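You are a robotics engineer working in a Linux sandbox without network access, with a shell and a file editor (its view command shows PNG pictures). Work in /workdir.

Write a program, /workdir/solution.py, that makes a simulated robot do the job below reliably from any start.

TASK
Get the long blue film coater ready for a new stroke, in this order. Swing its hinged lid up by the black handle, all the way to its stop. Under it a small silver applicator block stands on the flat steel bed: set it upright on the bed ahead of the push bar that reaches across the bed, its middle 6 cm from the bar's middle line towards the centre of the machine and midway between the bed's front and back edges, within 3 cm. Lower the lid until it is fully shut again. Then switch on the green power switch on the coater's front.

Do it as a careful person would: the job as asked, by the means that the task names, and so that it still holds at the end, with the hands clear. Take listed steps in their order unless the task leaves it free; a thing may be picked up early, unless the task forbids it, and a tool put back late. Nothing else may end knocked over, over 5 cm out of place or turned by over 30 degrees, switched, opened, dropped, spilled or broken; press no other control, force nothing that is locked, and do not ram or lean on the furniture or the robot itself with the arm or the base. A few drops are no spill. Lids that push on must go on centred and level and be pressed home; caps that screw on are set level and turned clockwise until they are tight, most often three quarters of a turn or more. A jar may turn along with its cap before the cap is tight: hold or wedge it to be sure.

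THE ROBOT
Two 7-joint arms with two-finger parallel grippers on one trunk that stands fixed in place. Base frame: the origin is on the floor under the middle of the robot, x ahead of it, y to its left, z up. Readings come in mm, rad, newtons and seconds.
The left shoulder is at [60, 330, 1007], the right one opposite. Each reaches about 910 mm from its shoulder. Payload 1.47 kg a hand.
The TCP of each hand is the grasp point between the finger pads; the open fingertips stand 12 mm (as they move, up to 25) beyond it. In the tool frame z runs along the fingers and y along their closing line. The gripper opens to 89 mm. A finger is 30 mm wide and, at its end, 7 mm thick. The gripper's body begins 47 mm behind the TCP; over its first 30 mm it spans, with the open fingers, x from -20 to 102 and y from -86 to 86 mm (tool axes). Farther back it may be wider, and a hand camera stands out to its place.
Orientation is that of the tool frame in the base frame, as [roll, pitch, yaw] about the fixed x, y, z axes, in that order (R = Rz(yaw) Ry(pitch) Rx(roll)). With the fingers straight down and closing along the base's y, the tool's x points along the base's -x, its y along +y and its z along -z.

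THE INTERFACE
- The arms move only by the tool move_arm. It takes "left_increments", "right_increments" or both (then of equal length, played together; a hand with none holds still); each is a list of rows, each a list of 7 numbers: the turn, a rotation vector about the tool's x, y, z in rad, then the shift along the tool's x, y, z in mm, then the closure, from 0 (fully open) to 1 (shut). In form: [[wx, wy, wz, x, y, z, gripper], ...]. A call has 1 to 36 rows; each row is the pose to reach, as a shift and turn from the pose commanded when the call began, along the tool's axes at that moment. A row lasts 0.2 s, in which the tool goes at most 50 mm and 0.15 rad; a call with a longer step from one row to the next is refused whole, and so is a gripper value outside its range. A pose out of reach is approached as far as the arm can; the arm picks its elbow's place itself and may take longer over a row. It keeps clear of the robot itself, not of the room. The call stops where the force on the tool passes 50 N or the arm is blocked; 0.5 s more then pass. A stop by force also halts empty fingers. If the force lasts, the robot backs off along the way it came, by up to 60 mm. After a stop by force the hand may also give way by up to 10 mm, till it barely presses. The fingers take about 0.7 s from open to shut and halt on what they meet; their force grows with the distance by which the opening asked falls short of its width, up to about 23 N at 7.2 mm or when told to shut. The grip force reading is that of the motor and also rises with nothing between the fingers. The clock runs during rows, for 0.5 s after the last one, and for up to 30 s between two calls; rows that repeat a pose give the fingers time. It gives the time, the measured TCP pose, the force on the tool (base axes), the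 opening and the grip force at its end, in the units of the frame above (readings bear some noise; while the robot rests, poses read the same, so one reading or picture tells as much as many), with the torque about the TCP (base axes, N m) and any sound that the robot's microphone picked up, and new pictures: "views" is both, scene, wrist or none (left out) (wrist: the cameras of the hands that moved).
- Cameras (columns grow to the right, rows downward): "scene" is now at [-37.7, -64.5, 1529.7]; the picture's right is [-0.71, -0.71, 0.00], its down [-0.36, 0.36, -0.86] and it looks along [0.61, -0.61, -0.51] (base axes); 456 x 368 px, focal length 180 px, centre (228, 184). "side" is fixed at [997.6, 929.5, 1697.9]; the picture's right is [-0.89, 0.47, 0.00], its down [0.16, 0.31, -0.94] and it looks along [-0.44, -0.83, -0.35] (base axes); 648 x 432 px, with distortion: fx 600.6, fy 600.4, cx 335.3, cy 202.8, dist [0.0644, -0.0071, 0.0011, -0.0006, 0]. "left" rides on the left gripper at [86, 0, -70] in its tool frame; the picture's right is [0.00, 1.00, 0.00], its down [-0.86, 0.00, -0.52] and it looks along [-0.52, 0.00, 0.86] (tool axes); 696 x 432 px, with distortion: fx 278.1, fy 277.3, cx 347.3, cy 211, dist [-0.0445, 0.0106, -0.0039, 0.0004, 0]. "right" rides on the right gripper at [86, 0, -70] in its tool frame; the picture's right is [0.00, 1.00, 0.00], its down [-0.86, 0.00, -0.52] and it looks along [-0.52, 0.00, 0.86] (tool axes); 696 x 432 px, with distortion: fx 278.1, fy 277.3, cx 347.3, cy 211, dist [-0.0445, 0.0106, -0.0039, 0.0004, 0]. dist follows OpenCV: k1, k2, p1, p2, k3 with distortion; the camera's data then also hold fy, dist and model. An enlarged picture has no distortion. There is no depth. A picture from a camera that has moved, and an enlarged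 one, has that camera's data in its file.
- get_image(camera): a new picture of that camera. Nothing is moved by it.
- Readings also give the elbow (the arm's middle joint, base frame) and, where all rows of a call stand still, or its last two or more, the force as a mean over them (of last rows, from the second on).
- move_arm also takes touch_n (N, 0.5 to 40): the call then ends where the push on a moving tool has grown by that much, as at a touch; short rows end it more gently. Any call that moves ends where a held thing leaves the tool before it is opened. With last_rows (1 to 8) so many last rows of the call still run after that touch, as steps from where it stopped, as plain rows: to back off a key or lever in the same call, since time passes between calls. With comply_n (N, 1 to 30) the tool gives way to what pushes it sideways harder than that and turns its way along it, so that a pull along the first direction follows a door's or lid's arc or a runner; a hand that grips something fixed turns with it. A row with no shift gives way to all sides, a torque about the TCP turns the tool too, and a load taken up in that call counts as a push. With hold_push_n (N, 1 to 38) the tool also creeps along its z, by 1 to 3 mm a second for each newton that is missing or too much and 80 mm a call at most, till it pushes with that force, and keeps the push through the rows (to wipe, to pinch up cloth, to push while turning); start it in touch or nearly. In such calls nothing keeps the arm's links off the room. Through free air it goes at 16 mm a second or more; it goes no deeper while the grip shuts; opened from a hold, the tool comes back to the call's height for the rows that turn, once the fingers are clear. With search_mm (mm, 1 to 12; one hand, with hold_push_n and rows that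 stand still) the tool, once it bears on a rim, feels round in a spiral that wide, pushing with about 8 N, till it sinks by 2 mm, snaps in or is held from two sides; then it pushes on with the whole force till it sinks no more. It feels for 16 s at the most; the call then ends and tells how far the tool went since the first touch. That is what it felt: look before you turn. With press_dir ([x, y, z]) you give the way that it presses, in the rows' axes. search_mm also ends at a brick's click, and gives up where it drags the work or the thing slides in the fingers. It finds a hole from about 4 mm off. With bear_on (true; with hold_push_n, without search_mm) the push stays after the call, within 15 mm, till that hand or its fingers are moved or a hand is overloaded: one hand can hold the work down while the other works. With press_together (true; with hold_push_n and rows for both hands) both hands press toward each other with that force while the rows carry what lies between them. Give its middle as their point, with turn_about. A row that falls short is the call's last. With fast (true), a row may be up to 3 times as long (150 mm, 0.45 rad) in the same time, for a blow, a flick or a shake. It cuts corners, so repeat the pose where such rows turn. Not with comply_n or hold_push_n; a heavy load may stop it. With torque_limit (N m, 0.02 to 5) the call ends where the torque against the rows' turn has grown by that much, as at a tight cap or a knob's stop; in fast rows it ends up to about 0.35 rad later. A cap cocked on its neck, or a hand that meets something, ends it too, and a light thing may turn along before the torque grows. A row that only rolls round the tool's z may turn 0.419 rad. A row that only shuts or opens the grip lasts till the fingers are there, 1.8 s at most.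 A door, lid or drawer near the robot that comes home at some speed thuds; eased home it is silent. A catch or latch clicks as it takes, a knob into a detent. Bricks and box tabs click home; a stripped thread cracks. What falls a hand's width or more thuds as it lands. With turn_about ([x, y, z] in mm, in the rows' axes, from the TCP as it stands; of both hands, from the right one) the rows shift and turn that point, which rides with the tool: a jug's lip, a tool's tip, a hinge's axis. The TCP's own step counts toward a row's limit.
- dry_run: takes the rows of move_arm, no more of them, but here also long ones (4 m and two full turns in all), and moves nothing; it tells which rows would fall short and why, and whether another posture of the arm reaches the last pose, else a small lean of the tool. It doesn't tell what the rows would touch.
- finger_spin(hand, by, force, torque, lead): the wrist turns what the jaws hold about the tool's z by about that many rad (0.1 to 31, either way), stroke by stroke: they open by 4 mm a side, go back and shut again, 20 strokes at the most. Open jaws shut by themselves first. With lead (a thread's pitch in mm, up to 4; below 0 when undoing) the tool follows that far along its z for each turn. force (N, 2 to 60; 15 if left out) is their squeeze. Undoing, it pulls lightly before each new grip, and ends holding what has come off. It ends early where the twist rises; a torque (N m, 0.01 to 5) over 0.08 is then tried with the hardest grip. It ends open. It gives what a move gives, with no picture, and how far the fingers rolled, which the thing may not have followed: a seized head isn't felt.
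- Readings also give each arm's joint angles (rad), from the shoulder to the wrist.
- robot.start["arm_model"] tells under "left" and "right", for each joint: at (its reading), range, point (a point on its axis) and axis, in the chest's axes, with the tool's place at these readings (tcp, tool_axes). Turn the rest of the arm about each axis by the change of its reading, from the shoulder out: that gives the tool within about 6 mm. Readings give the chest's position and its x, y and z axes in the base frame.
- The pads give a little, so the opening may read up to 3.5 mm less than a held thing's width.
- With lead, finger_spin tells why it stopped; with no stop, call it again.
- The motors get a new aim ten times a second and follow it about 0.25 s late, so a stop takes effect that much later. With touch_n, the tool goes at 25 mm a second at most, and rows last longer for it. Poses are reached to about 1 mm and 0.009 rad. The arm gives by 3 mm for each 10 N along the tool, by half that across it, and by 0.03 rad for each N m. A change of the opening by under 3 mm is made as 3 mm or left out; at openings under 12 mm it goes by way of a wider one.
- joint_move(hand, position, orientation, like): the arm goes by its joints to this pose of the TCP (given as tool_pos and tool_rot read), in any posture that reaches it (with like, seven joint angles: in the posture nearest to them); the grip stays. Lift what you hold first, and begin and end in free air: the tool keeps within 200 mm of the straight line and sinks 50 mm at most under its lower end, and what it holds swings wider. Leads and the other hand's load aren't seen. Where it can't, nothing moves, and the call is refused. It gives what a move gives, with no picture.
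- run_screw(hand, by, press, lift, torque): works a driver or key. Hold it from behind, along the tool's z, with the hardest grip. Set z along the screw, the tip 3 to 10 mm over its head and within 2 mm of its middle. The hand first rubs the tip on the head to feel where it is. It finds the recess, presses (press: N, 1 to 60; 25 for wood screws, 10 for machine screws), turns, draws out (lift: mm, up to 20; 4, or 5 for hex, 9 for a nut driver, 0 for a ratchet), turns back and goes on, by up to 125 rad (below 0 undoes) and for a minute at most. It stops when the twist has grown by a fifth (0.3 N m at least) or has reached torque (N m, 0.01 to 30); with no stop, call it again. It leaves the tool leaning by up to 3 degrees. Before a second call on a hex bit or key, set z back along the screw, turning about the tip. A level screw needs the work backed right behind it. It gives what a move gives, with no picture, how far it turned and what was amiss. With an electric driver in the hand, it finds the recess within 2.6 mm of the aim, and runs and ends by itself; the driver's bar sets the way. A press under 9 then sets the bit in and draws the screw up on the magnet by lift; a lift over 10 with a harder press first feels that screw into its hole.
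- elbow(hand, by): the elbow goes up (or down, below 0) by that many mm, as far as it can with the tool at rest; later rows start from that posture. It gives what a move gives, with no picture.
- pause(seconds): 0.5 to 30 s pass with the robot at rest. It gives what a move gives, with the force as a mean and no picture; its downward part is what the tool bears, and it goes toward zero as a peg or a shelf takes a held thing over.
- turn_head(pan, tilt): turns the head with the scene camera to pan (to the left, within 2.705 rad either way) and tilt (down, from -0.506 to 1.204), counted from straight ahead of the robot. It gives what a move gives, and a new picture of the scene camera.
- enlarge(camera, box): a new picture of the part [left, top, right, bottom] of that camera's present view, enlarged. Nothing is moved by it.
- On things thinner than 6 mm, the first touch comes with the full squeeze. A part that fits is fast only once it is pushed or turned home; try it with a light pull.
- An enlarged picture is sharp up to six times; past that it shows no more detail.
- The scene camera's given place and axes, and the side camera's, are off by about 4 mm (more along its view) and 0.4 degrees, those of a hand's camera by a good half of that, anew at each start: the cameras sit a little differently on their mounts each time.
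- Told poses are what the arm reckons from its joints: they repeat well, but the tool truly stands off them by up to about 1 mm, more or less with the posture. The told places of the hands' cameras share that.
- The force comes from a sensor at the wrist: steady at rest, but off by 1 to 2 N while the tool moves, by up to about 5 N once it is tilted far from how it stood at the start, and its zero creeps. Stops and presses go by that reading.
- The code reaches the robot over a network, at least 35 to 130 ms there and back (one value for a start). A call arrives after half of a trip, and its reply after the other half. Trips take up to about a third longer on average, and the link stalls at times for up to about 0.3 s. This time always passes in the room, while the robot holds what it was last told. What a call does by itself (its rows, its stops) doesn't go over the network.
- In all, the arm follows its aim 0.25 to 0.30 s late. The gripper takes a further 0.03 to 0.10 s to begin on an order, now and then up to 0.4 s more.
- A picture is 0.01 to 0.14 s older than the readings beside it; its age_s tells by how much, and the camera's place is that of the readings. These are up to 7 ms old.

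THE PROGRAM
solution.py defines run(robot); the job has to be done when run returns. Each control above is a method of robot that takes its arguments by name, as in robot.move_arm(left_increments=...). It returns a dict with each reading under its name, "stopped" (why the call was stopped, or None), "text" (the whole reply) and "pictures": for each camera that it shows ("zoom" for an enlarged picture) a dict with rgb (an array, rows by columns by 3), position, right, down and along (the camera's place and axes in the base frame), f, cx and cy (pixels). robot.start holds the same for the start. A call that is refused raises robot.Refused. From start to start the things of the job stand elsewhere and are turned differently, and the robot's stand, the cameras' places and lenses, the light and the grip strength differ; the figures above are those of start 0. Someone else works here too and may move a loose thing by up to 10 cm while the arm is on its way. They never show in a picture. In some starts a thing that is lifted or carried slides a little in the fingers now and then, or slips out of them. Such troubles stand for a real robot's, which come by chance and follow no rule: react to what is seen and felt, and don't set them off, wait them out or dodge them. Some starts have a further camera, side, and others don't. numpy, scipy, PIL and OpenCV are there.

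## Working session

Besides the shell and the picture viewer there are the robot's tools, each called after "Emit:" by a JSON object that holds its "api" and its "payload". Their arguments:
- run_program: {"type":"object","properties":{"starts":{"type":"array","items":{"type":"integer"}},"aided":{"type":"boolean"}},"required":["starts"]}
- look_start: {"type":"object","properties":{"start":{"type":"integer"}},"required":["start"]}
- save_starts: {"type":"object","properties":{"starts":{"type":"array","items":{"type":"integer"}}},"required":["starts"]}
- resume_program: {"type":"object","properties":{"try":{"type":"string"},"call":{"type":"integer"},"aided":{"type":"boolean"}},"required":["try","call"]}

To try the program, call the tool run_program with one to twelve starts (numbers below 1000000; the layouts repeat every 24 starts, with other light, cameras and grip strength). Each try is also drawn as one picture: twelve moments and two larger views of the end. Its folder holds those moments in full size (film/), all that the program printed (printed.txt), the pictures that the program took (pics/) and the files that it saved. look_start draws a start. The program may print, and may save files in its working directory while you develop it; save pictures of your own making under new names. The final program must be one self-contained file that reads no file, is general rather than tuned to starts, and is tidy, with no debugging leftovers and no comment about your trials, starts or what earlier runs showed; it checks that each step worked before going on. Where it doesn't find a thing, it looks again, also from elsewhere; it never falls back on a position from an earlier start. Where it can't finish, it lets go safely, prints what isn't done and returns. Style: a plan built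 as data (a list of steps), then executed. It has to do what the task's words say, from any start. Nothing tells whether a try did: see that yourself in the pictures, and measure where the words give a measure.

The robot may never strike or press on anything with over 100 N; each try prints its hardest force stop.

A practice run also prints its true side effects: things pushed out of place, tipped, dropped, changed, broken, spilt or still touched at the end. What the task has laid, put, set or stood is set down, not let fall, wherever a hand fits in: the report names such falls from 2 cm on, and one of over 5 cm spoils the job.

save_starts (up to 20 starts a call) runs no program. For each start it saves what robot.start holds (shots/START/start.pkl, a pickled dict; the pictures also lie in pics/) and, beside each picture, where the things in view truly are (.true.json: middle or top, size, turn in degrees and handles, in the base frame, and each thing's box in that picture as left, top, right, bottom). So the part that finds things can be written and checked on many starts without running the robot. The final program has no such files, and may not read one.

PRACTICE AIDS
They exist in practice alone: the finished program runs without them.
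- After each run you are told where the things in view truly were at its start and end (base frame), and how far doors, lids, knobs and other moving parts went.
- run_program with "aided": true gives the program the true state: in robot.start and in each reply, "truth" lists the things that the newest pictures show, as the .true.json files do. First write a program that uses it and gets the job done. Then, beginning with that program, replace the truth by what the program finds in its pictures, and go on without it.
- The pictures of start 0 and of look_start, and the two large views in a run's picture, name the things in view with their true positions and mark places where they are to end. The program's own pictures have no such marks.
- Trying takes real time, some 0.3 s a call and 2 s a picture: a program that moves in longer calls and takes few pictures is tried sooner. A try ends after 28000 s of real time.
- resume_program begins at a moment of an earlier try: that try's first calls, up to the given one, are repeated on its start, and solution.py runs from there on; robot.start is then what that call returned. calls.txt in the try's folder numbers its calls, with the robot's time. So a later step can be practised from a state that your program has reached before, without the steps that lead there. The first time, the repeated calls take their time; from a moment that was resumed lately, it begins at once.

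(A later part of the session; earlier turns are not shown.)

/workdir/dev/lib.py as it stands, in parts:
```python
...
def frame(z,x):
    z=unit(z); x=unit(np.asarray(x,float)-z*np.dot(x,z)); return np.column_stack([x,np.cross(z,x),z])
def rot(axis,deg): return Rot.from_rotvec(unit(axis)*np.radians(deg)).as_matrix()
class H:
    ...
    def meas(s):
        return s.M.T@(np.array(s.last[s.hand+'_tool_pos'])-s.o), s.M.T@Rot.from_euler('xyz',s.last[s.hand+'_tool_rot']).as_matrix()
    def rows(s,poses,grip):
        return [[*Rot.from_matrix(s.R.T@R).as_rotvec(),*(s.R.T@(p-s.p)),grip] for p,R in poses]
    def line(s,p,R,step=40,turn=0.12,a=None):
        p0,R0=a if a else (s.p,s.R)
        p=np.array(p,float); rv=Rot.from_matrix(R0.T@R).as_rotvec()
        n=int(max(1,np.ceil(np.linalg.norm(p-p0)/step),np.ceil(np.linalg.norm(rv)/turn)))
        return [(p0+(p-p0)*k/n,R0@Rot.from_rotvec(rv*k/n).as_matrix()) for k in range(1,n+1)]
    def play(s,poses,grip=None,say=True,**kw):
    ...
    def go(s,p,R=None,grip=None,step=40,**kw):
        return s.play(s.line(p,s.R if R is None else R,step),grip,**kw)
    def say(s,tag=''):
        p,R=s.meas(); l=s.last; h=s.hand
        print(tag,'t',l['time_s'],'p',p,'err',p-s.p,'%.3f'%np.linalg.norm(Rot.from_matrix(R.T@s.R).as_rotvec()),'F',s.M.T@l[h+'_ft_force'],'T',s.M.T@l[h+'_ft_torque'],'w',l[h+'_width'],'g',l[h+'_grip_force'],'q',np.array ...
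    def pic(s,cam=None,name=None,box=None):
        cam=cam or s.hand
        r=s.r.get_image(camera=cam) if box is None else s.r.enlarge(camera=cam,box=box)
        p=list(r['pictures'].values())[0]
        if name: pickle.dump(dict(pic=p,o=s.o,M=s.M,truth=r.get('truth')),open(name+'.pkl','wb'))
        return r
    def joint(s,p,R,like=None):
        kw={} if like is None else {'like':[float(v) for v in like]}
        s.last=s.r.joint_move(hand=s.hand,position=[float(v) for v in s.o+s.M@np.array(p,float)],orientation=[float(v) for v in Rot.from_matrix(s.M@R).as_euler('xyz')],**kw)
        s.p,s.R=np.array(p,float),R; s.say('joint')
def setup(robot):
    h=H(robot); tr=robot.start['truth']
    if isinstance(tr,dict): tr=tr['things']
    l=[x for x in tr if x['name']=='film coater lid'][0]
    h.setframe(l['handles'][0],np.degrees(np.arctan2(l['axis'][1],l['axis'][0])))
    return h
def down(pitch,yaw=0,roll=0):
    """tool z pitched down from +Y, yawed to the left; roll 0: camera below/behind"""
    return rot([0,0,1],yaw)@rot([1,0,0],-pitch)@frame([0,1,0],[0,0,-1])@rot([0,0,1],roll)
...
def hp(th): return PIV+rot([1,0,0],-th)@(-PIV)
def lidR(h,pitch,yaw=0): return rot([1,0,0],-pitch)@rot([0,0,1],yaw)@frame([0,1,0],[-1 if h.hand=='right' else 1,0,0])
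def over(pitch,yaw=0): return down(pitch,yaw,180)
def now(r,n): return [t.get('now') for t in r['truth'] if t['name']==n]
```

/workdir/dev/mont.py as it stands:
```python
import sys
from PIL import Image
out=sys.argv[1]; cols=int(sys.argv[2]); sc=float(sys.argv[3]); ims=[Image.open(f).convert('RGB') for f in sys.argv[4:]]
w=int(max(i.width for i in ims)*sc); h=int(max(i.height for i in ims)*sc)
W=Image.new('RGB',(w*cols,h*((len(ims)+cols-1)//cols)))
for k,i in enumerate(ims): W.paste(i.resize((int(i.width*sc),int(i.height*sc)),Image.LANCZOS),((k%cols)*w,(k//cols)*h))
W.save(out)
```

View /workdir/pics/m.png

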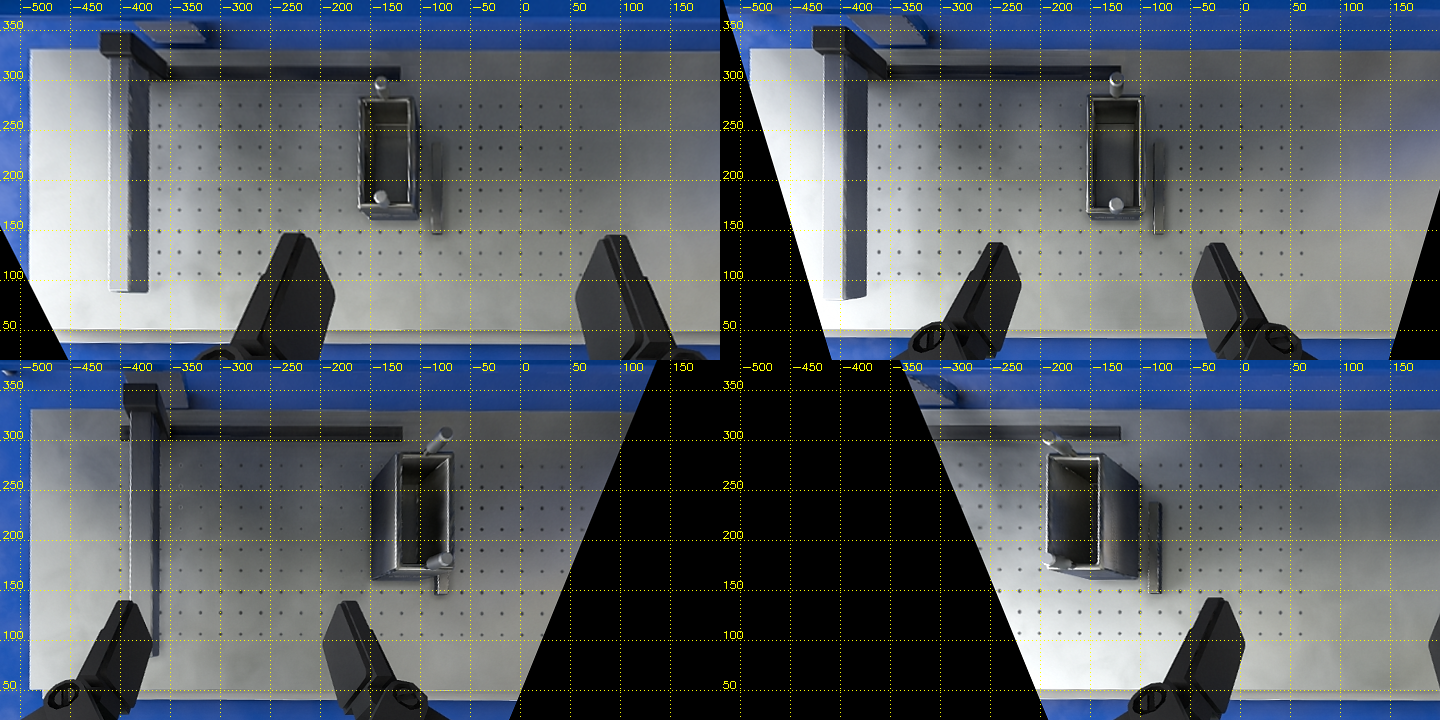

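```bash
cd /workdir/dev; cat >> lib.py <<'E'
class Kin:
    def __init__(s,robot,hand):
        m=robot.start['arm_model'][hand]; chest=np.array(robot.start['chest position'])
        s.at=np.array(m['at']); s.ax=np.array(m['axis']); s.ax/=np.linalg.norm(s.ax,axis=1)[:,None]
        s.pt=np.array(m['point'])+chest; s.rng=np.array(m['range']); s.tcp=np.array(m['tcp'])+chest
        s.R=np.array(m['tool_axes']).T
    def fk(s,q):
        R=np.eye(3); t=np.zeros(3); P=[]; A=[]
        for i in range(7):
            P.append(R@s.pt[i]+t); A.append(R@s.ax[i])
            Ri=Rot.from_rotvec(s.ax[i]*(q[i]-s.at[i])).as_matrix()
            t=t+R@(s.pt[i]-Ri@s.pt[i]); R=R@Ri
        return R@s.tcp+t,R@s.R,np.array(P),np.array(A)
    def ik(s,p,R,q0,it=100):
        q=np.array(q0,float)
        for _ in range(it):
            t,Q,P,A=s.fk(q)
            e=np.r_[(p-t)/300,Rot.from_matrix(R@Q.T).as_rotvec()]
            if np.linalg.norm(e)<1e-3: return q,True
            J=np.vstack([np.cross(A,t-P).T/300,A.T])
            dq=J.T@np.linalg.solve(J@J.T+1e-3*np.eye(6),e)
            q=np.clip(q+dq*min(1,0.3/np.abs(dq).max()),s.rng[:,0],s.rng[:,1])
        return q,False
def ready(h,robot):
    k=Kin(robot,h.hand); sg=k.ax[0,2]
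    p,R=np.array([0,-150,137.]),down(80)
    P=h.o+h.M@p; d=P-k.pt[0]
    q,ok=k.ik(P,h.M@R,[sg*np.arctan2(d[1],d[0]),-0.5,0,1.8,0,1.8,-1.5])
    print('like',q,ok)
    q0=np.array(h.last[h.hand+'_joint angles'])
    h.go(h.p+[0,0,60],h.R)
    h.joint(p+[0,0,60],R,q)
    h.go(p,R)
def swR(az,el=35):
    """az: where the wrist lies in the panel's plane, 0 above, 90 to the right"""
    a,e=np.radians([az,el]); z=-np.array([np.sin(a)*np.cos(e),-np.sin(e),np.cos(a)*np.cos(e)])
    return frame(z,[0,-1,0])
E
cat > e4.py <<'E'
def run(robot):
    h=setup(robot); h.say('start')
    ready(h,robot); h.pic(name='v0')
    h.go([0,-130,60],down(60)); h.pic(name='v1')
    h.go([0,-150,137],down(80))
    for el in (30,40):
      for az in (-75,-55,-30,0,30,55,75):
        R=swR(az,el); t=np.array([-237,-55,-185.])
        poses=[(t+[0,-60,200],R),(t+[0,-60,60],R),(t+[0,-40,0],R),(t,R)]
        r=robot.dry_run(**{h.hand+'_increments':[[float(v) for v in x] for x in h.rows(poses,1.0)]})
        print(el,az,r['text'][:230].replace('\n',' | '))
    print({k:v for k,v in r.items() if k!='truth'})
E
cat lib.py e4.py > ../solution.py
```

```text
(no output)
```

Emit:
{"api": "run_program", "payload": {"starts": [9,4], "aided": true}}

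```text
start 9: the program ran to its end; ended at 7 s after 21 calls; force stops 0; side effects: none; picture: runs/007_start9/film.png
truly, at the start (base frame, mm): film coater lid middle [618.0, 539.0, 1128.0], turned to -0.0 degrees (shut 0.0, open 75.0); film coater power switch middle [290.0, 530.0, 892.0], turned to -12.0 degrees (shut -12.0, open 12.0); film coater vacuum button middle [410.0, 403.0, 885.0], slid to -0.0 (shut 0.0, open 2.0); film coater coat button middle [440.0, 372.0, 885.0], slid to -0.0 (shut 0.0, open 2.0); film coater home button middle [470.0, 342.0, 885.0], slid to -0.0 (shut 0.0, open 2.0); film coater heat button middle [343.0, 472.0, 874.0], slid to -0.0 (shut 0.0, open 2.0); film coater speed dial middle [539.0, 270.0, 906.0], turned to 0.0 degrees (shut 0.0, open 120.0)
truly, at the end (base frame, mm): film coater lid middle [618.0, 539.0, 1128.0], turned to -0.0 degrees (shut 0.0, open 75.0); film coater power switch middle [290.0, 530.0, 892.0], turned to -12.0 degrees (shut -12.0, open 12.0); film coater coat button middle [440.0, 372.0, 885.0], slid to -0.0 (shut 0.0, open 2.0); film coater home button middle [470.0, 342.0, 885.0], slid to -0.0 (shut 0.0, open 2.0); film coater speed dial middle [539.0, 270.0, 906.0], turned to 0.0 degrees (shut 0.0, open 120.0); film coater vacuum button middle [410.0, 403.0, 885.0], slid to -0.0 (shut 0.0, open 2.0); film coater heat button middle [343.0, 472.0, 874.0], slid to -0.0 (shut 0.0, open 2.0)
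truly, parts that move: film coater lid turns from 0 (shut) to 75 (open) degrees: -0 at the start, -0 to -0 on the way, -0 at the end; film coater power switch turns from -12 (shut) to 12 (open) degrees: -12 at the start, -12 to -12 on the way, -12 at the end; film coater vacuum button slides from 0 (shut) to 2 (open) mm: -0 at the start, -0 to -0 on the way, -0 at the end; film coater coat button slides from 0 (shut) to 2 (open) mm: -0 at the start, -0 to -0 on the way, -0 at the end; film coater home button slides from 0 (shut) to 2 (open) mm: -0 at the start, -0 to -0 on the way, -0 at the end; film coater heat button slides from 0 (shut) to 2 (open) mm: -0 at the start, -0 to -0 on the way, -0 at the end; film coater speed dial turns from 0 (shut) to 120 (open) degrees: 0 at the start, 0 to 0 on the way, 0 at the end
 -2.1 ] True
 t 1.0 p [ -70.   -149.62  197.8 ] err [-0.35 -0.07  0.5 ] 0.003 F [0.07 0.21 0.1 ] T [-0.04  0.01  0.  ] w 88.7 g 0.1 q [ 1.61 -0.73 -0.59  1.38 -0.54  2.32 -2.39] elb [-349. -198.  162.] 
joint t 3.2 p [  -0.07 -149.69  196.4 ] err [-0.07  0.31 -0.6 ] 0.004 F [-0.35 -0.21  0.  ] T [ 0.03 -0.04 -0.01] w 88.7 g 0.1 q [ 0.29 -0.34 -0.01  1.45 -0.16  1.95 -2.13] elb [-303. -361.  209.] 
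 t 4.4 p [  -0.21 -150.26  136.6 ] err [-0.21 -0.26 -0.4 ] 0.002 F [-0.07 -0.21  0.  ] T [0.01 0.   0.01] w 88.7 g 0.0 q [ 0.3  -0.47 -0.01  1.75 -0.16  1.78 -2.1 ] elb [-335. -377.  200.] 
 t 5.6 p [   0.28 -130.25   60.4 ] err [ 0.28 -0.25  0.4 ] 0.004 F [ 0.   -0.42 -0.1 ] T [0.05 0.01 0.  ] w 88.7 g 0.1 q [ 0.29 -0.68  0.1   2.23 -0.42  1.39 -1.95] elb [-383. -412.  175.] 
 t 6.8 p [  -0.07 -150.26  136.1 ] err [-0.07 -0.26 -0.9 ] 0.005 F [0. 0. 0.] T [-0.01 -0.    0.  ] w 88.7 g 0.1 q [ 0.31 -0.47 -0.02  1.75 -0.17  1.77 -2.1 ] elb [-336. -377.  200.] 
30 -75 every row is in reach
30 -55 every row is in reach
30 -30 left hand would fall short: row 3 (row 3: joint 2, 4 at its end (1 is at the shoulder); short by 32.0 mm and 0.0 rad; another posture of the arm reaches the last pose)
30 0 left hand would fall short: row 3 (row 3: joint 2, 4 at its end (1 is at the shoulder); short by 11.0 mm and 0.0 rad; another posture of the arm reaches the last pose)
30 30 every row is in reach
30 55 every row is in reach
30 75 every row is in reach
40 -75 left hand would fall short: row 2, 3 (row 2: joint 2, 4 at its end (1 is at the shoulder); short by 70.0 mm and 0.0 rad; another posture of the arm reaches the last pose)
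40 -55 left hand would fall short: row 2, 3, 4 (row 2: joint 2, 4 at its end (1 is at the shoulder); short by 52.0 mm and 0.0 rad; another posture of the arm reaches the last pose)
40 -30 left hand would fall short: row 2, 3, 4 (row 2: joint 2, 4 at its end (1 is at the shoulder); short by 40.0 mm and 0.0 rad; another posture of the arm reaches the last pose)
40 0 left hand would fall short: row 2, 3, 4 (row 2: joint 2, 4 at its end (1 is at the shoulder); short by 14.0 mm and 0.0 rad; another posture of the arm reaches the last pose)
40 30 left hand would fall short: row 3 (row 3: joint 2, 4 at its end (1 is at the shoulder); short by 12.0 mm and 0.0 rad; another posture of the arm reaches the last pose)
40 55 every row is in reach
40 75 every row is in reach
{'stopped': None, 'text': 'every row is in reach', 'every row is in reach': '', 'pictures': {}}

start 4: the program ran to its end; ended at 11 s after 21 calls; force stops 0; side effects: none; picture: runs/007_start4/film.png
truly, at the start (base frame, mm): film coater lid middle [547.0, 610.0, 1128.0], turned to -0.0 degrees (shut 0.0, open 75.0); film coater power switch middle [219.0, 601.0, 892.0], turned to -12.0 degrees (shut -12.0, open 12.0); film coater heat button middle [272.0, 543.0, 874.0], slid to -0.0 (shut 0.0, open 2.0); film coater vacuum button middle [339.0, 473.0, 885.0], slid to -0.0 (shut 0.0, open 2.0)
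truly, at the end (base frame, mm): film coater lid middle [547.0, 610.0, 1128.0], turned to -0.0 degrees (shut 0.0, open 75.0); film coater power switch middle [219.0, 601.0, 892.0], turned to -12.0 degrees (shut -12.0, open 12.0); film coater coat button middle [369.0, 443.0, 885.0], slid to -0.0 (shut 0.0, open 2.0); film coater speed dial middle [468.0, 341.0, 906.0], turned to 0.0 degrees (shut 0.0, open 120.0); film coater home button middle [400.0, 412.0, 885.0], slid to -0.0 (shut 0.0, open 2.0); film coater vacuum button middle [339.0, 473.0, 885.0], slid to -0.0 (shut 0.0, open 2.0); film coater heat button middle [272.0, 543.0, 874.0], slid to -0.0 (shut 0.0, open 2.0)
truly, parts that move: film coater lid turns from 0 (shut) to 75 (open) degrees: -0 at the start, -0 to -0 on the way, -0 at the end; film coater power switch turns from -12 (shut) to 12 (open) degrees: -12 at the start, -12 to -12 on the way, -12 at the end; film coater heat button slides from 0 (shut) to 2 (open) mm: -0 at the start, -0 to -0 on the way, -0 at the end; film coater vacuum button slides from 0 (shut) to 2 (open) mm: -0 at the start, -0 to -0 on the way, -0 at the end; film coater speed dial turns from 0 (shut) to 120 (open) degrees: 0 at the start, 0 to 0 on the way, 0 at the end; film coater coat button slides from 0 (shut) to 2 (open) mm: -0 at the start, -0 to -0 on the way, -0 at the end; film coater home button slides from 0 (shut) to 2 (open) mm: -0 at the start, -0 to -0 on the way, -0 at the end

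joint t 6.6 p [   0.   -150.05  197.1 ] err [ 0.   -0.05  0.1 ] 0.004 F [-0.35  0.21 -0.2 ] T [-0.02 -0.05  0.  ] w 88.9 g 0.0 q [ 0.14 -0.58 -0.04  1.61 -0.17  1.99 -2.33] elb [-253. -406.  189.] 
 t 7.6 p [  -0.71 -150.61  136.9 ] err [-0.71 -0.61 -0.1 ] 0.003 F [-0.14  0.28  0.  ] T [-0.05 -0.02  0.  ] w 88.9 g 0.1 q [ 0.13 -0.71 -0.03  1.9  -0.16  1.84 -2.31] elb [-279. -429.  171.] 
 t 8.9 p [  -0.42 -130.11   60.  ] err [-0.42 -0.11  0.  ] 0.006 F [-0.57 -0.   -0.6 ] T [ 0.04 -0.04 -0.04] w 88.9 g 0.0 q [ 0.11 -1.    0.07  2.4  -0.36  1.44 -2.2 ] elb [-326. -477.  117.] 
 t 10.2 p [  -0.57 -149.77  137.  ] err [-0.57  0.23  0.  ] 0.007 F [-0.42  0.42  0.2 ] T [-0.06 -0.03 -0.01] w 88.9 g 0.0 q [ 0.13 -0.71 -0.04  1.9  -0.16  1.83 -2.3 ] elb [-280. -429.  171.] 
30 -75 every row is in reach
30 -55 every row is in reach
30 -30 every row is in reach
30 0 every row is in reach
30 30 left hand would fall short: row 3 (row 3: joint 2, 4 at its end (1 is at the shoulder); short by 39.0 mm and 0.0 rad; another posture of the arm reaches the last pose)
30 55 left hand would fall short: row 3, 4 (row 3: the arm would meet the robot's body; short by 47.0 mm and 0.0 rad; another posture of the arm reaches the last pose)
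30 75 every row is in reach
40 -75 every row is in reach
40 -55 every row is in reach
40 -30 every row is in reach
40 0 left hand would fall short: row 2, 3, 4 (row 2: joint 2, 4, 7 at its end (1 is at the shoulder); short by 12.0 mm and 0.0 rad; another posture of the arm reaches the last pose)
40 30 left hand would fall short: row 2, 3, 4 (row 2: joint 2, 4 at its end (1 is at the shoulder); short by 37.0 mm and 0.0 rad; another posture of the arm reaches the last pose)
40 55 left hand would fall short: row 2, 3, 4 (row 2: the arm would meet the robot's body; short by 53.0 mm and 0.0 rad; no clear posture reaches the last pose from here; it does with the tool turned by [-0.244, -0.052, -0.105] rad abou
40 75 left hand would fall short: row 2, 3, 4 (row 2: the arm would meet the robot's body; short by 86.0 mm and 0.0 rad; another posture of the arm reaches the last pose)
{'stopped': None, 'text': "left hand would fall short: row 2, 3, 4 (row 2: the arm would meet the robot's body; short by 86.0 mm and 0.0 rad; another posture of the arm reaches the last pose)", 'left hand would fall short': "row 2, 3, 4 (row 2: the arm would meet the robot's body; short by 86.0 mm and 0.0 rad; another posture of the arm reaches the last pose)", 'pictures': {}}
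```

```bash
cd /workdir/dev; cat > e5.py <<'E'
def snd(h):
    print([l for l in h.last['text'].split('\n') if 'sound' in l or 'hear' in l or 'click' in l])
def run(robot):
    h=setup(robot)
    ready(h,robot)
    az=0 if h.hand=='right' else 55
    R=swR(az,32); t=np.array([-237,-55,-185.])
    h.go(t+[0,-60,200],R); h.go(t+[0,-50,40],R); h.pic(name='w0')
    h.go(t+[0,-30,0],R,grip=1.0); h.play([(h.p,R)]); h.pic(name='w1')
    tip=R@[-15,0,25]
    # flat panel probe
    c=np.array([-290,-45,-192.]); h.go(c+[0,-20,0]-tip); h.go(c-tip)
    h.go(c+[0,30,0]-tip,step=1,touch_n=3); print('panel at',h.meas()[0]+tip); h.pic(name='w2')
    h.go(c+[0,-15,0]-tip)
    c=np.array([-237.3,-60,-192.]); h.go(c-tip)
    h.go(c+[0,30,0]-tip,step=1,touch_n=1.5); print('rocker at',h.meas()[0]+tip); snd(h)
    r=h.pic(name='w3'); print(now(r,'film coater power switch'))
    for k in range(9):
        h.play([(h.p+[0,1,0],R)]*3); snd(h)
        if abs((h.M.T@h.last[h.hand+'_ft_force'])[1])>15: break
    h.go(h.p+[0,-20,0]); h.go(t+[0,-30,0],R); r=h.pic(name='w4'); print(now(r,'film coater power switch'))
    h.go(t+[0,-50,40],R,grip=0); h.pic(name='w5')
E
cat lib.py e5.py > ../solution.py
```

```text
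(no output)
```

Emit:
{"api": "run_program", "payload": {"starts": [0], "aided": true}}

```text
start 0: the program ran to its end; ended at 40 s after 31 calls; force stops 0; side effects: none; picture: runs/008_start0/film.png
truly, at the start (base frame, mm): film coater lid middle [610.0, -547.0, 1128.0], turned to -0.0 degrees (shut 0.0, open 75.0); film coater power switch middle [601.0, -219.0, 892.0], turned to -12.0 degrees (shut -12.0, open 12.0); film coater speed dial middle [341.0, -468.0, 906.0], turned to 0.0 degrees (shut 0.0, open 120.0); film coater home button middle [412.0, -400.0, 885.0], slid to -0.0 (shut 0.0, open 2.0); film coater coat button middle [443.0, -369.0, 885.0], slid to -0.0 (shut 0.0, open 2.0); film coater vacuum button middle [473.0, -339.0, 885.0], slid to -0.0 (shut 0.0, open 2.0); film coater heat button middle [543.0, -272.0, 874.0], slid to -0.0 (shut 0.0, open 2.0)
truly, at the end (base frame, mm): film coater lid middle [610.0, -547.0, 1128.0], turned to -0.0 degrees (shut 0.0, open 75.0); film coater power switch middle [601.0, -219.0, 892.0], turned to 12.0 degrees (shut -12.0, open 12.0); film coater heat button middle [543.0, -272.0, 874.0], slid to -0.0 (shut 0.0, open 2.0); film coater vacuum button middle [473.0, -339.0, 885.0], slid to -0.0 (shut 0.0, open 2.0); film coater coat button middle [443.0, -369.0, 885.0], slid to -0.0 (shut 0.0, open 2.0); film coater home button middle [412.0, -400.0, 885.0], slid to -0.0 (shut 0.0, open 2.0); film coater speed dial middle [341.0, -468.0, 906.0], turned to 0.0 degrees (shut 0.0, open 120.0); shipping carton middle [721.0, -368.0, 587.0], turned 45.0 degrees
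truly, parts that move: film coater lid turns from 0 (shut) to 75 (open) degrees: -0 at the start, -0 to -0 on the way, -0 at the end; film coater power switch turns from -12 (shut) to 12 (open) degrees: -12 at the start, -12 to 12 on the way, 12 at the end; film coater speed dial turns from 0 (shut) to 120 (open) degrees: 0 at the start, 0 to 0 on the way, 0 at the end; film coater home button slides from 0 (shut) to 2 (open) mm: -0 at the start, -0 to -0 on the way, -0 at the end; film coater coat button slides from 0 (shut) to 2 (open) mm: -0 at the start, -0 to -0 on the way, -0 at the end; film coater vacuum button slides from 0 (shut) to 2 (open) mm: -0 at the start, -0 to -0 on the way, -0 at the end; film coater heat button slides from 0 (shut) to 2 (open) mm: -0 at the start, -0 to -0 on the way, -0 at the end
 the commanded pose now lies on the row's line, as far along as the tool got
rocker at [-236.95  -39.16 -192.05]
[]
[-11.0]
 t 26.8 p [-236.95  -64.56 -178.4 ] err [ 0.   -0.43  0.4 ] 0.004 F [-0.28 -1.98 -0.1 ] T [ 0.09 -0.06 -0.03] w 0.0 g 17.1 q [ 0.19  0.17  0.24  2.09 -0.79  0.84 -1.41] elb [ 133. -291.  195.] 
[]
 t 28.0 p [-236.88  -63.5  -178.5 ] err [ 0.07 -0.37  0.3 ] 0.004 F [-0.35 -1.77  0.  ] T [ 0.08 -0.05 -0.01] w 0.0 g 16.8 q [ 0.18  0.18  0.24  2.09 -0.79  0.84 -1.41] elb [ 132. -290.  195.] 
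[]
 t 29.3 p [-236.95  -62.58 -178.6 ] err [ 0.   -0.45  0.2 ] 0.004 F [-0.35 -0.35 -0.3 ] T [ 0.08 -0.04 -0.01] w 0.0 g 17.0 q [ 0.18  0.18  0.23  2.08 -0.79  0.84 -1.41] elb [ 132. -291.  194.] 
['heard: click']
 t 30.5 p [-237.02  -61.66 -178.4 ] err [-0.07 -0.54  0.4 ] 0.002 F [-0.71 -1.41 -0.5 ] T [ 0.06 -0.06 -0.03] w 0.0 g 17.4 q [ 0.18  0.18  0.23  2.08 -0.79  0.83 -1.41] elb [ 132. -291.  194.] 
[]
 t 31.7 p [-237.09  -61.59 -178.4 ] err [-0.14 -1.46  0.4 ] 0.004 F [ 0.   -2.55 -0.3 ] T [ 0.02 -0.05 -0.04] w 0.0 g 17.0 q [ 0.18  0.18  0.23  2.08 -0.79  0.83 -1.42] elb [ 132. -291.  194.] 
[]
 t 33.0 p [-237.09  -61.59 -178.4 ] err [-0.14 -2.46  0.4 ] 0.005 F [ 0.78 -4.31  0.  ] T [ 0.02 -0.06 -0.06] w 0.0 g 17.0 q [ 0.18  0.18  0.23  2.08 -0.79  0.84 -1.42] elb [ 132. -291.  194.] 
[]
 t 34.2 p [-237.09  -61.59 -178.4 ] err [-0.14 -3.46  0.4 ] 0.005 F [ 1.7  -5.94  0.2 ] T [ 0.02 -0.05 -0.06] w 0.0 g 17.2 q [ 0.18  0.18  0.23  2.08 -0.79  0.84 -1.42] elb [ 131. -290.  194.] 
[]
 t 35.4 p [-237.09  -61.59 -178.3 ] err [-0.14 -4.46  0.5 ] 0.007 F [ 2.47 -7.57  0.6 ] T [ 0.01 -0.06 -0.08] w 0.0 g 17.0 q [ 0.18  0.18  0.23  2.08 -0.79  0.84 -1.42] elb [ 131. -290.  194.] 
[]
 t 36.7 p [-236.95  -61.59 -178.4 ] err [ 0.   -5.46  0.4 ] 0.005 F [ 2.62 -8.98  0.9 ] T [-0.03 -0.08 -0.11] w 0.0 g 17.4 q [ 0.18  0.18  0.23  2.09 -0.79  0.83 -1.42] elb [ 133. -290.  194.] 
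[]
 t 37.6 p [-236.95  -76.44 -178.7 ] err [ 0.   -0.31  0.1 ] 0.003 F [-0.71 -0.14 -0.5 ] T [ 0.04 -0.06 -0.04] w 0.0 g 16.8 q [ 0.2   0.16  0.25  2.11 -0.79  0.84 -1.39] elb [ 135. -295.  196.] 
 t 38.5 p [-236.32  -84.99 -185.4 ] err [ 0.68  0.01 -0.4 ] 0.002 F [-0.42 -0.14 -0.4 ] T [ 0.06 -0.03 -0.01] w 0.0 g 16.9 q [ 0.21  0.16  0.25  2.12 -0.8   0.84 -1.36] elb [ 134. -295.  196.] 
[12.0]
 t 39.6 p [-236.32 -105.64 -144.7 ] err [ 0.68 -0.64  0.3 ] 0.008 F [-0.35 -0.07 -0.7 ] T [ 0.08 -0.04 -0.02] w 88.7 g 0.2 q [ 0.23  0.08  0.28  2.11 -0.72  0.93 -1.42] elb [ 153. -312.  203.]
```

```bash
cd /workdir; grep -v '^\[\]' runs/008_start0/printed.txt | sed -n 8,16p | cut -c1-330; python3 dev/mont.py pics/m.png 2 1 $(ls runs/008_start0/pics/0*_right.png | tail -6 | sed -n '1p;2p;4p;5p')
```

```text
 t 11.7 p [-237.23  -84.92 -184.8 ] err [-0.23  0.08  0.2 ] 0.002 F [-0.42 -0.28 -0.7 ] T [ 0.1  -0.04 -0.02] w 0.0 g 16.9 q [ 0.21  0.17  0.25  2.11 -0.8   0.85 -1.36] elb [ 133. -296.  196.] 
 t 12.8 p [-290.62  -90.09 -178.8 ] err [-0.62  0.88 -0.05] 0.006 F [-0.42  0.28 -0.6 ] T [ 0.04 -0.04 -0.01] w 0.0 g 16.8 q [ 0.26  0.31  0.27  1.9  -0.79  0.95 -1.36] elb [  97. -281.  178.] 
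 t 13.7 p [-290.62  -70.99 -178.4 ] err [-0.62 -0.02  0.35] 0.004 F [-0.49 -0.49 -0.7 ] T [ 0.12 -0.05 -0.04] w 0.0 g 17.1 q [ 0.24  0.33  0.26  1.88 -0.79  0.93 -1.39] elb [  95. -276.  176.] 
 t 18.2 p [-290.55  -54.52 -178.6 ] err [ -0.55 -13.55   0.15] 0.003 F [-0.49 -0.78 -0.8 ] T [ 0.08 -0.05 -0.02] w 0.0 g 17.6 q [ 0.22  0.34  0.24  1.86 -0.8   0.92 -1.42] elb [  93. -270.  174.] stopped in row 20 (right hand): the force on the tool changed by as much as was asked; the commanded pose now lies on the row's line, 
panel at [-290.55  -28.55 -191.85]
 t 19.3 p [-289.77  -86.13 -178.8 ] err [ 0.23 -0.16 -0.05] 0.001 F [-0.57 -0.14 -0.7 ] T [ 0.07 -0.06 -0.03] w 0.0 g 17.2 q [ 0.26  0.31  0.27  1.9  -0.79  0.94 -1.36] elb [  98. -280.  178.] 
 t 20.3 p [-236.74  -85.7  -179.2 ] err [ 0.56  0.27 -0.45] 0.002 F [-0.28 -0.   -0.7 ] T [ 0.05 -0.04 -0.01] w 0.0 g 16.7 q [ 0.21  0.15  0.26  2.11 -0.79  0.85 -1.37] elb [ 137. -298.  197.] 
 t 25.5 p [-236.95  -65.12 -178.8 ] err [ 0.35 -9.16 -0.05] 0.001 F [-0.78 -0.49 -0.7 ] T [ 0.06 -0.06 -0.02] w 0.0 g 17.0 q [ 0.19  0.17  0.24  2.09 -0.79  0.84 -1.41] elb [ 133. -291.  195.] stopped in row 23 (right hand): the force on the tool changed by as much as was asked; the commanded pose now lies on the row's line, as 
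rocker at [-236.95  -39.16 -192.05]
```

View /workdir/pics/m.png

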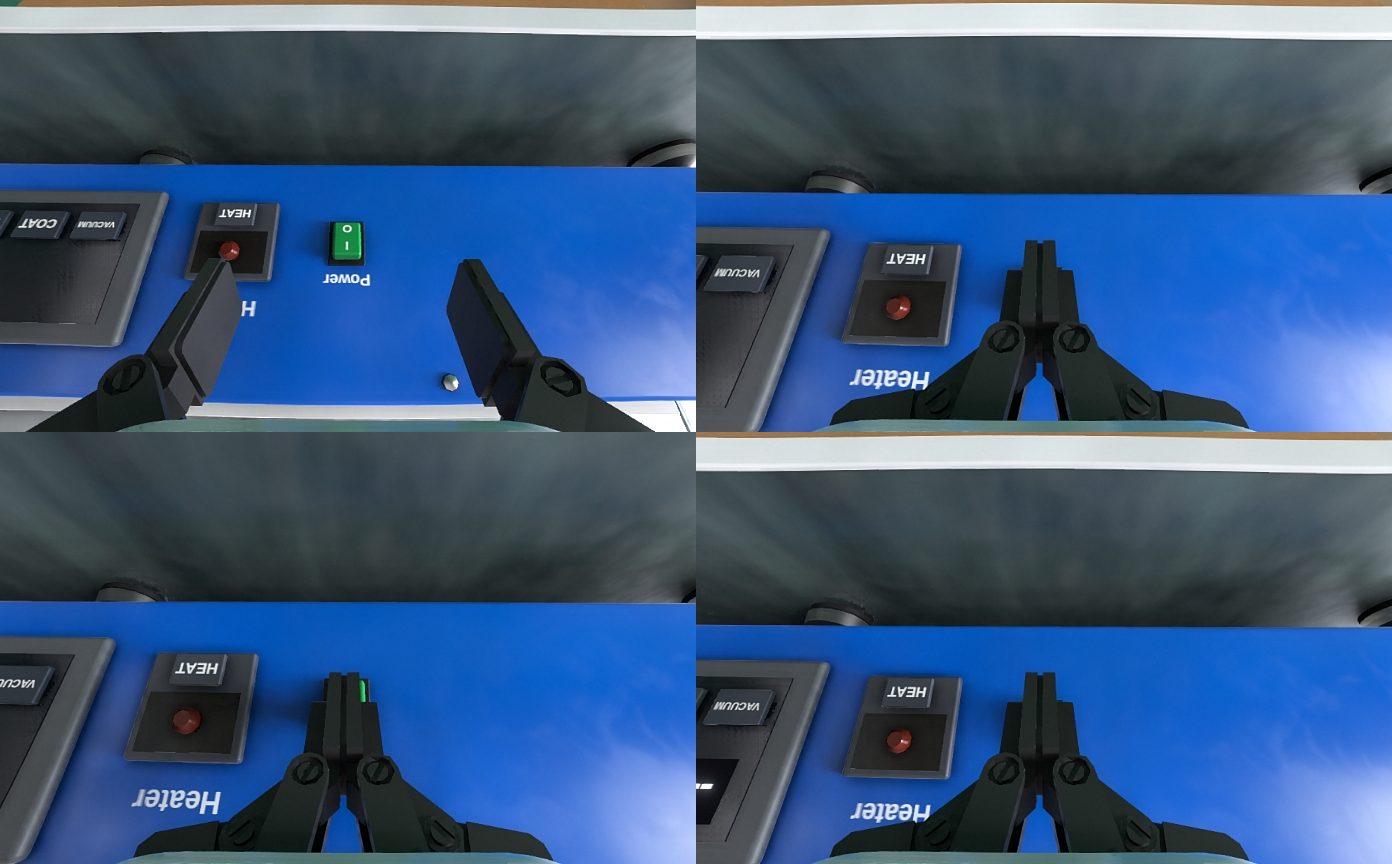

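```bash
cd /workdir/dev; cat > e6.py <<'E'
def thing(r,n): return [t for t in r['truth'] if t['name']==n]
def arc(a,b,R,step=2.5): return [(hp(t),R) for t in np.linspace(a,b,max(2,int(np.ceil(abs(b-a)/step))+1))[1:]]
def run(robot):
    h=setup(robot); out=open('log.txt','w')
    import builtins
    global print
    print=lambda *a:builtins.print(*a,file=out,flush=True)
    ready(h,robot); h.pic(name='v0')
    h.go([0,-130,60],down(60)); h.pic(name='v1')
    R=lidR(h,22); up=rot([1,0,0],-22)[:,2]
    h.go([0,-100,80],lidR(h,50),grip=0.4)
    h.go(-50*R[:,2],R); h.pic(name='g0')
    h.go([0,0,0],R,step=15,touch_n=10)
    h.play([(h.p,h.R)],grip=1.0)
    h.play(arc(0,6,R,1)+arc(6,72,R))
    h.play(arc(72,78,R,0.25),touch_n=12)
    h.go(h.p+4*up,grip=0.58)
    h.go(h.p-70*h.R[:,2]); h.pic(name='g1')
    h.go([0,110,300],lidR(h,30))
    h.go([-100,70,170],over(35),grip=0); r=h.pic(name='i0')
    b=thing(r,'film applicator')[0]; c=h.M.T@(np.array(b['centre'])-h.o)
    yaw=(b['yaw']-np.degrees(np.arctan2(h.M[1,0],h.M[0,0]))+90)%180-90
    bar=h.M.T@(np.array(thing(r,'film coater push bar')[0]['centre'])-h.o)
    goal=h.M.T@(np.array(thing(r,'film coater starting mark')[0]['top'])-h.o)
    builtins.print('block',c.round(),yaw,b['size'],'bar',bar.round(),'goal',goal.round())
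    h.go([-200,120,100],over(45)); h.pic(name='i1')
    if abs(yaw)>40: return
    G=over(58,yaw); g=c+[0,0,15]
    h.go(g+[0,0,60],G,grip=0.15); r=h.pic(name='i2')
    b=thing(r,'film applicator')[0]; c2=h.M.T@(np.array(b['centre'])-h.o)
    if np.linalg.norm(c2-c)>3: builtins.print('moved',c2,b['yaw']); return
    h.go(g,G,step=5,touch_n=6); h.pic(name='i3')
    h.play([(h.p,G)],grip=1.0); h.play([(h.p,G)]*3)
    h.play(h.line(g+[0,0,12],G,step=4)+[(g+[0,0,12],G)]*3); h.pic(name='i4')
    G=over(58); t=np.array([bar[0]+60,190,g[2]])
    h.go(t+[0,0,12],G,step=20); h.pic(name='i5')
    h.go(t+[0,0,-6],G,step=1.5,touch_n=5)
    h.play([(h.p,G)]*3,grip=0.28)
    h.go(t+[0,0,60],G,step=10,touch_n=8); r=h.pic(name='i6')
    builtins.print('placed',h.M.T@(np.array(thing(r,'film applicator')[0]['centre'])-h.o))
    h.go([-200,120,100],over(45),grip=0); h.pic(name='i7')
    h.go([-100,70,170],over(35)); h.go([0,110,300],lidR(h,30),grip=0.58)
    h.go(hp(75)+4*up-70*R[:,2],R); h.go(hp(75)+4*up,step=10,touch_n=10); h.go(hp(75),grip=1.0); h.play([(h.p,R)]*2)
    h.play(arc(75,70,R,1)+arc(70,6,R)); h.play(arc(6,0,R,0.5)+[(hp(0),R)]*3); print(h.last['text'][-200:])
    h.play(arc(0,-2,R,0.2),touch_n=6)
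    h.play([(h.p,R)]*2,grip=0.4); h.go(-50*R[:,2],R)
    h.go([0,-100,80],lidR(h,50),grip=0); h.go([0,-130,60],down(60)); h.pic(name='v2')
    sh=h.M.T@(Kin(robot,h.hand).pt[0]-h.o)
    az=0 if h.hand=='right' else (55 if sh[0]<-237 else -55)
    R=swR(az,32); t=np.array([-237.3,-40,-191.5]); tip=R@[-15,0,25]
    h.go(t-tip+[0,-60,200],R); h.go(t-tip+[0,-50,40],R); h.pic(name='w0')
    h.go(t-tip+[0,-12,0],R,grip=1.0); h.play([(h.p,R)])
    h.go(t-tip+[0,12,0],step=1,touch_n=7); print(h.last['text'][-200:])
    h.go(t-tip+[0,-20,0]); h.go(t-tip+[0,-50,40],R,grip=0); h.pic(name='w1')
    h.go(t-tip+[0,-60,200],R); h.go([0,-130,60],down(60)); h.pic(name='v3')
E
cat lib.py e6.py > ../solution.py
```

```text
(no output)
```

Emit:
{"api": "run_program", "payload": {"starts": [0,9], "aided": true}}

```text
start 0: the program crashed; ended at 70 s after 45 calls; force stops 2, the hardest at 50 N; side effects: coater lid is still touched; picture: runs/009_start0/film.png
truly, at the start (base frame, mm): film coater lid middle [610.0, -547.0, 1128.0], turned to -0.0 degrees (shut 0.0, open 75.0); film coater power switch middle [601.0, -219.0, 892.0], turned to -12.0 degrees (shut -12.0, open 12.0); film coater speed dial middle [341.0, -468.0, 906.0], turned to 0.0 degrees (shut 0.0, open 120.0); film coater home button middle [412.0, -400.0, 885.0], slid to -0.0 (shut 0.0, open 2.0); film coater coat button middle [443.0, -369.0, 885.0], slid to -0.0 (shut 0.0, open 2.0); film coater vacuum button middle [473.0, -339.0, 885.0], slid to -0.0 (shut 0.0, open 2.0); film coater heat button middle [543.0, -272.0, 874.0], slid to -0.0 (shut 0.0, open 2.0)
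truly, at the end (base frame, mm): film coater lid middle [723.0, -660.0, 1251.0], turned to 75.0 degrees (shut 0.0, open 75.0); film applicator middle [804.0, -332.0, 1050.0], turned -135.0 degrees; film coater starting mark top [803.0, -336.0, 1038.0], turned -135.0 degrees; film coater power switch middle [601.0, -219.0, 892.0], turned to -12.0 degrees (shut -12.0, open 12.0)
truly, parts that move: film coater lid turns from 0 (shut) to 75 (open) degrees: -0 at the start, -0 to 75 on the way, 75 at the end; film coater power switch turns from -12 (shut) to 12 (open) degrees: -12 at the start, -12 to -12 on the way, -12 at the end; film coater speed dial turns from 0 (shut) to 120 (open) degrees: 0 at the start, 0 to 0 on the way, 0 at the end; film coater home button slides from 0 (shut) to 2 (open) mm: -0 at the start, -0 to -0 on the way, -0 at the end; film coater coat button slides from 0 (shut) to 2 (open) mm: -0 at the start, -0 to -0 on the way, -0 at the end; film coater vacuum button slides from 0 (shut) to 2 (open) mm: -0 at the start, -0 to -0 on the way, -0 at the end; film coater heat button slides from 0 (shut) to 2 (open) mm: -0 at the start, -0 to -0 on the way, -0 at the end; film coater push bar slides from 0 (shut) to 200 (open) mm: 0 at the start, 0 to 0 on the way, 0 at the end
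block [-124.  210.  -42.] 0.0 [50.0, 100.0, 40.0] bar [-363.  216.  -37.] goal [-298.  192.  -54.]
placed [-301.23  189.5   -42.  ]
Traceback (most recent call last):
  File "solution.py", line 150, in run
    h.play(arc(75,70,R,1)+arc(70,6,R)); h.play(arc(6,0,R,0.5)+[(hp(0),R)]*3); print(h.last['text'][-200:])
                                        ~~~~~~^^^^^^^^^^^^^^^^^^^^^^^^^^^^^^
  File "solution.py", line 34, in play
    s.last=s.r.move_arm(**{s.hand+'_increments':[[float(v) for v in r] for r in s.rows(part,s.grip)]},**kw)
           ~~~~~~~~~~~~^^^^^^^^^^^^^^^^^^^^^^^^^^^^^^^^^^^^^^^^^^^^^^^^^^^^^^^^^^^^^^^^^^^^^^^^^^^^^^^^^^^^
Refused: row 1 steps farther than a row can; nothing moved

start 9: the program ran to its end; ended at 101 s after 63 calls; force stops 0; side effects: none; picture: runs/009_start9/film.png
truly, at the start (base frame, mm): film coater lid middle [618.0, 539.0, 1128.0], turned to -0.0 degrees (shut 0.0, open 75.0); film coater power switch middle [290.0, 530.0, 892.0], turned to -12.0 degrees (shut -12.0, open 12.0); film coater vacuum button middle [410.0, 403.0, 885.0], slid to -0.0 (shut 0.0, open 2.0); film coater coat button middle [440.0, 372.0, 885.0], slid to -0.0 (shut 0.0, open 2.0); film coater home button middle [470.0, 342.0, 885.0], slid to -0.0 (shut 0.0, open 2.0); film coater heat button middle [343.0, 472.0, 874.0], slid to -0.0 (shut 0.0, open 2.0); film coater speed dial middle [539.0, 270.0, 906.0], turned to 0.0 degrees (shut 0.0, open 120.0)
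truly, at the end (base frame, mm): film coater lid middle [618.0, 539.0, 1128.0], turned to -0.0 degrees (shut 0.0, open 75.0); film coater power switch middle [290.0, 530.0, 892.0], turned to 12.0 degrees (shut -12.0, open 12.0); film coater coat button middle [440.0, 372.0, 885.0], slid to -0.0 (shut 0.0, open 2.0); film coater home button middle [470.0, 342.0, 885.0], slid to -0.0 (shut 0.0, open 2.0); film coater speed dial middle [539.0, 270.0, 906.0], turned to 0.0 degrees (shut 0.0, open 120.0); film coater vacuum button middle [410.0, 403.0, 885.0], slid to -0.0 (shut 0.0, open 2.0); film coater heat button middle [343.0, 472.0, 874.0], slid to -0.0 (shut 0.0, open 2.0)
truly, parts that move: film coater lid turns from 0 (shut) to 75 (open) degrees: -0 at the start, -0 to 75 on the way, -0 at the end; film coater power switch turns from -12 (shut) to 12 (open) degrees: -12 at the start, -12 to 12 on the way, 12 at the end; film coater vacuum button slides from 0 (shut) to 2 (open) mm: -0 at the start, -0 to -0 on the way, -0 at the end; film coater coat button slides from 0 (shut) to 2 (open) mm: -0 at the start, -0 to -0 on the way, -0 at the end; film coater home button slides from 0 (shut) to 2 (open) mm: -0 at the start, -0 to -0 on the way, -0 at the end; film coater heat button slides from 0 (shut) to 2 (open) mm: -0 at the start, -0 to -0 on the way, -0 at the end; film coater speed dial turns from 0 (shut) to 120 (open) degrees: 0 at the start, 0 to 0 on the way, 0 at the end; film coater push bar slides from 0 (shut) to 200 (open) mm: 0 at the start, 0 to 0 on the way, 0 at the end
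block [-189.  233.  -42.] 0.0 [50.0, 100.0, 40.0] bar [-363.  216.  -37.] goal [-298.  192.  -54.]
placed [-299.81  190.92  -42.  ]
```

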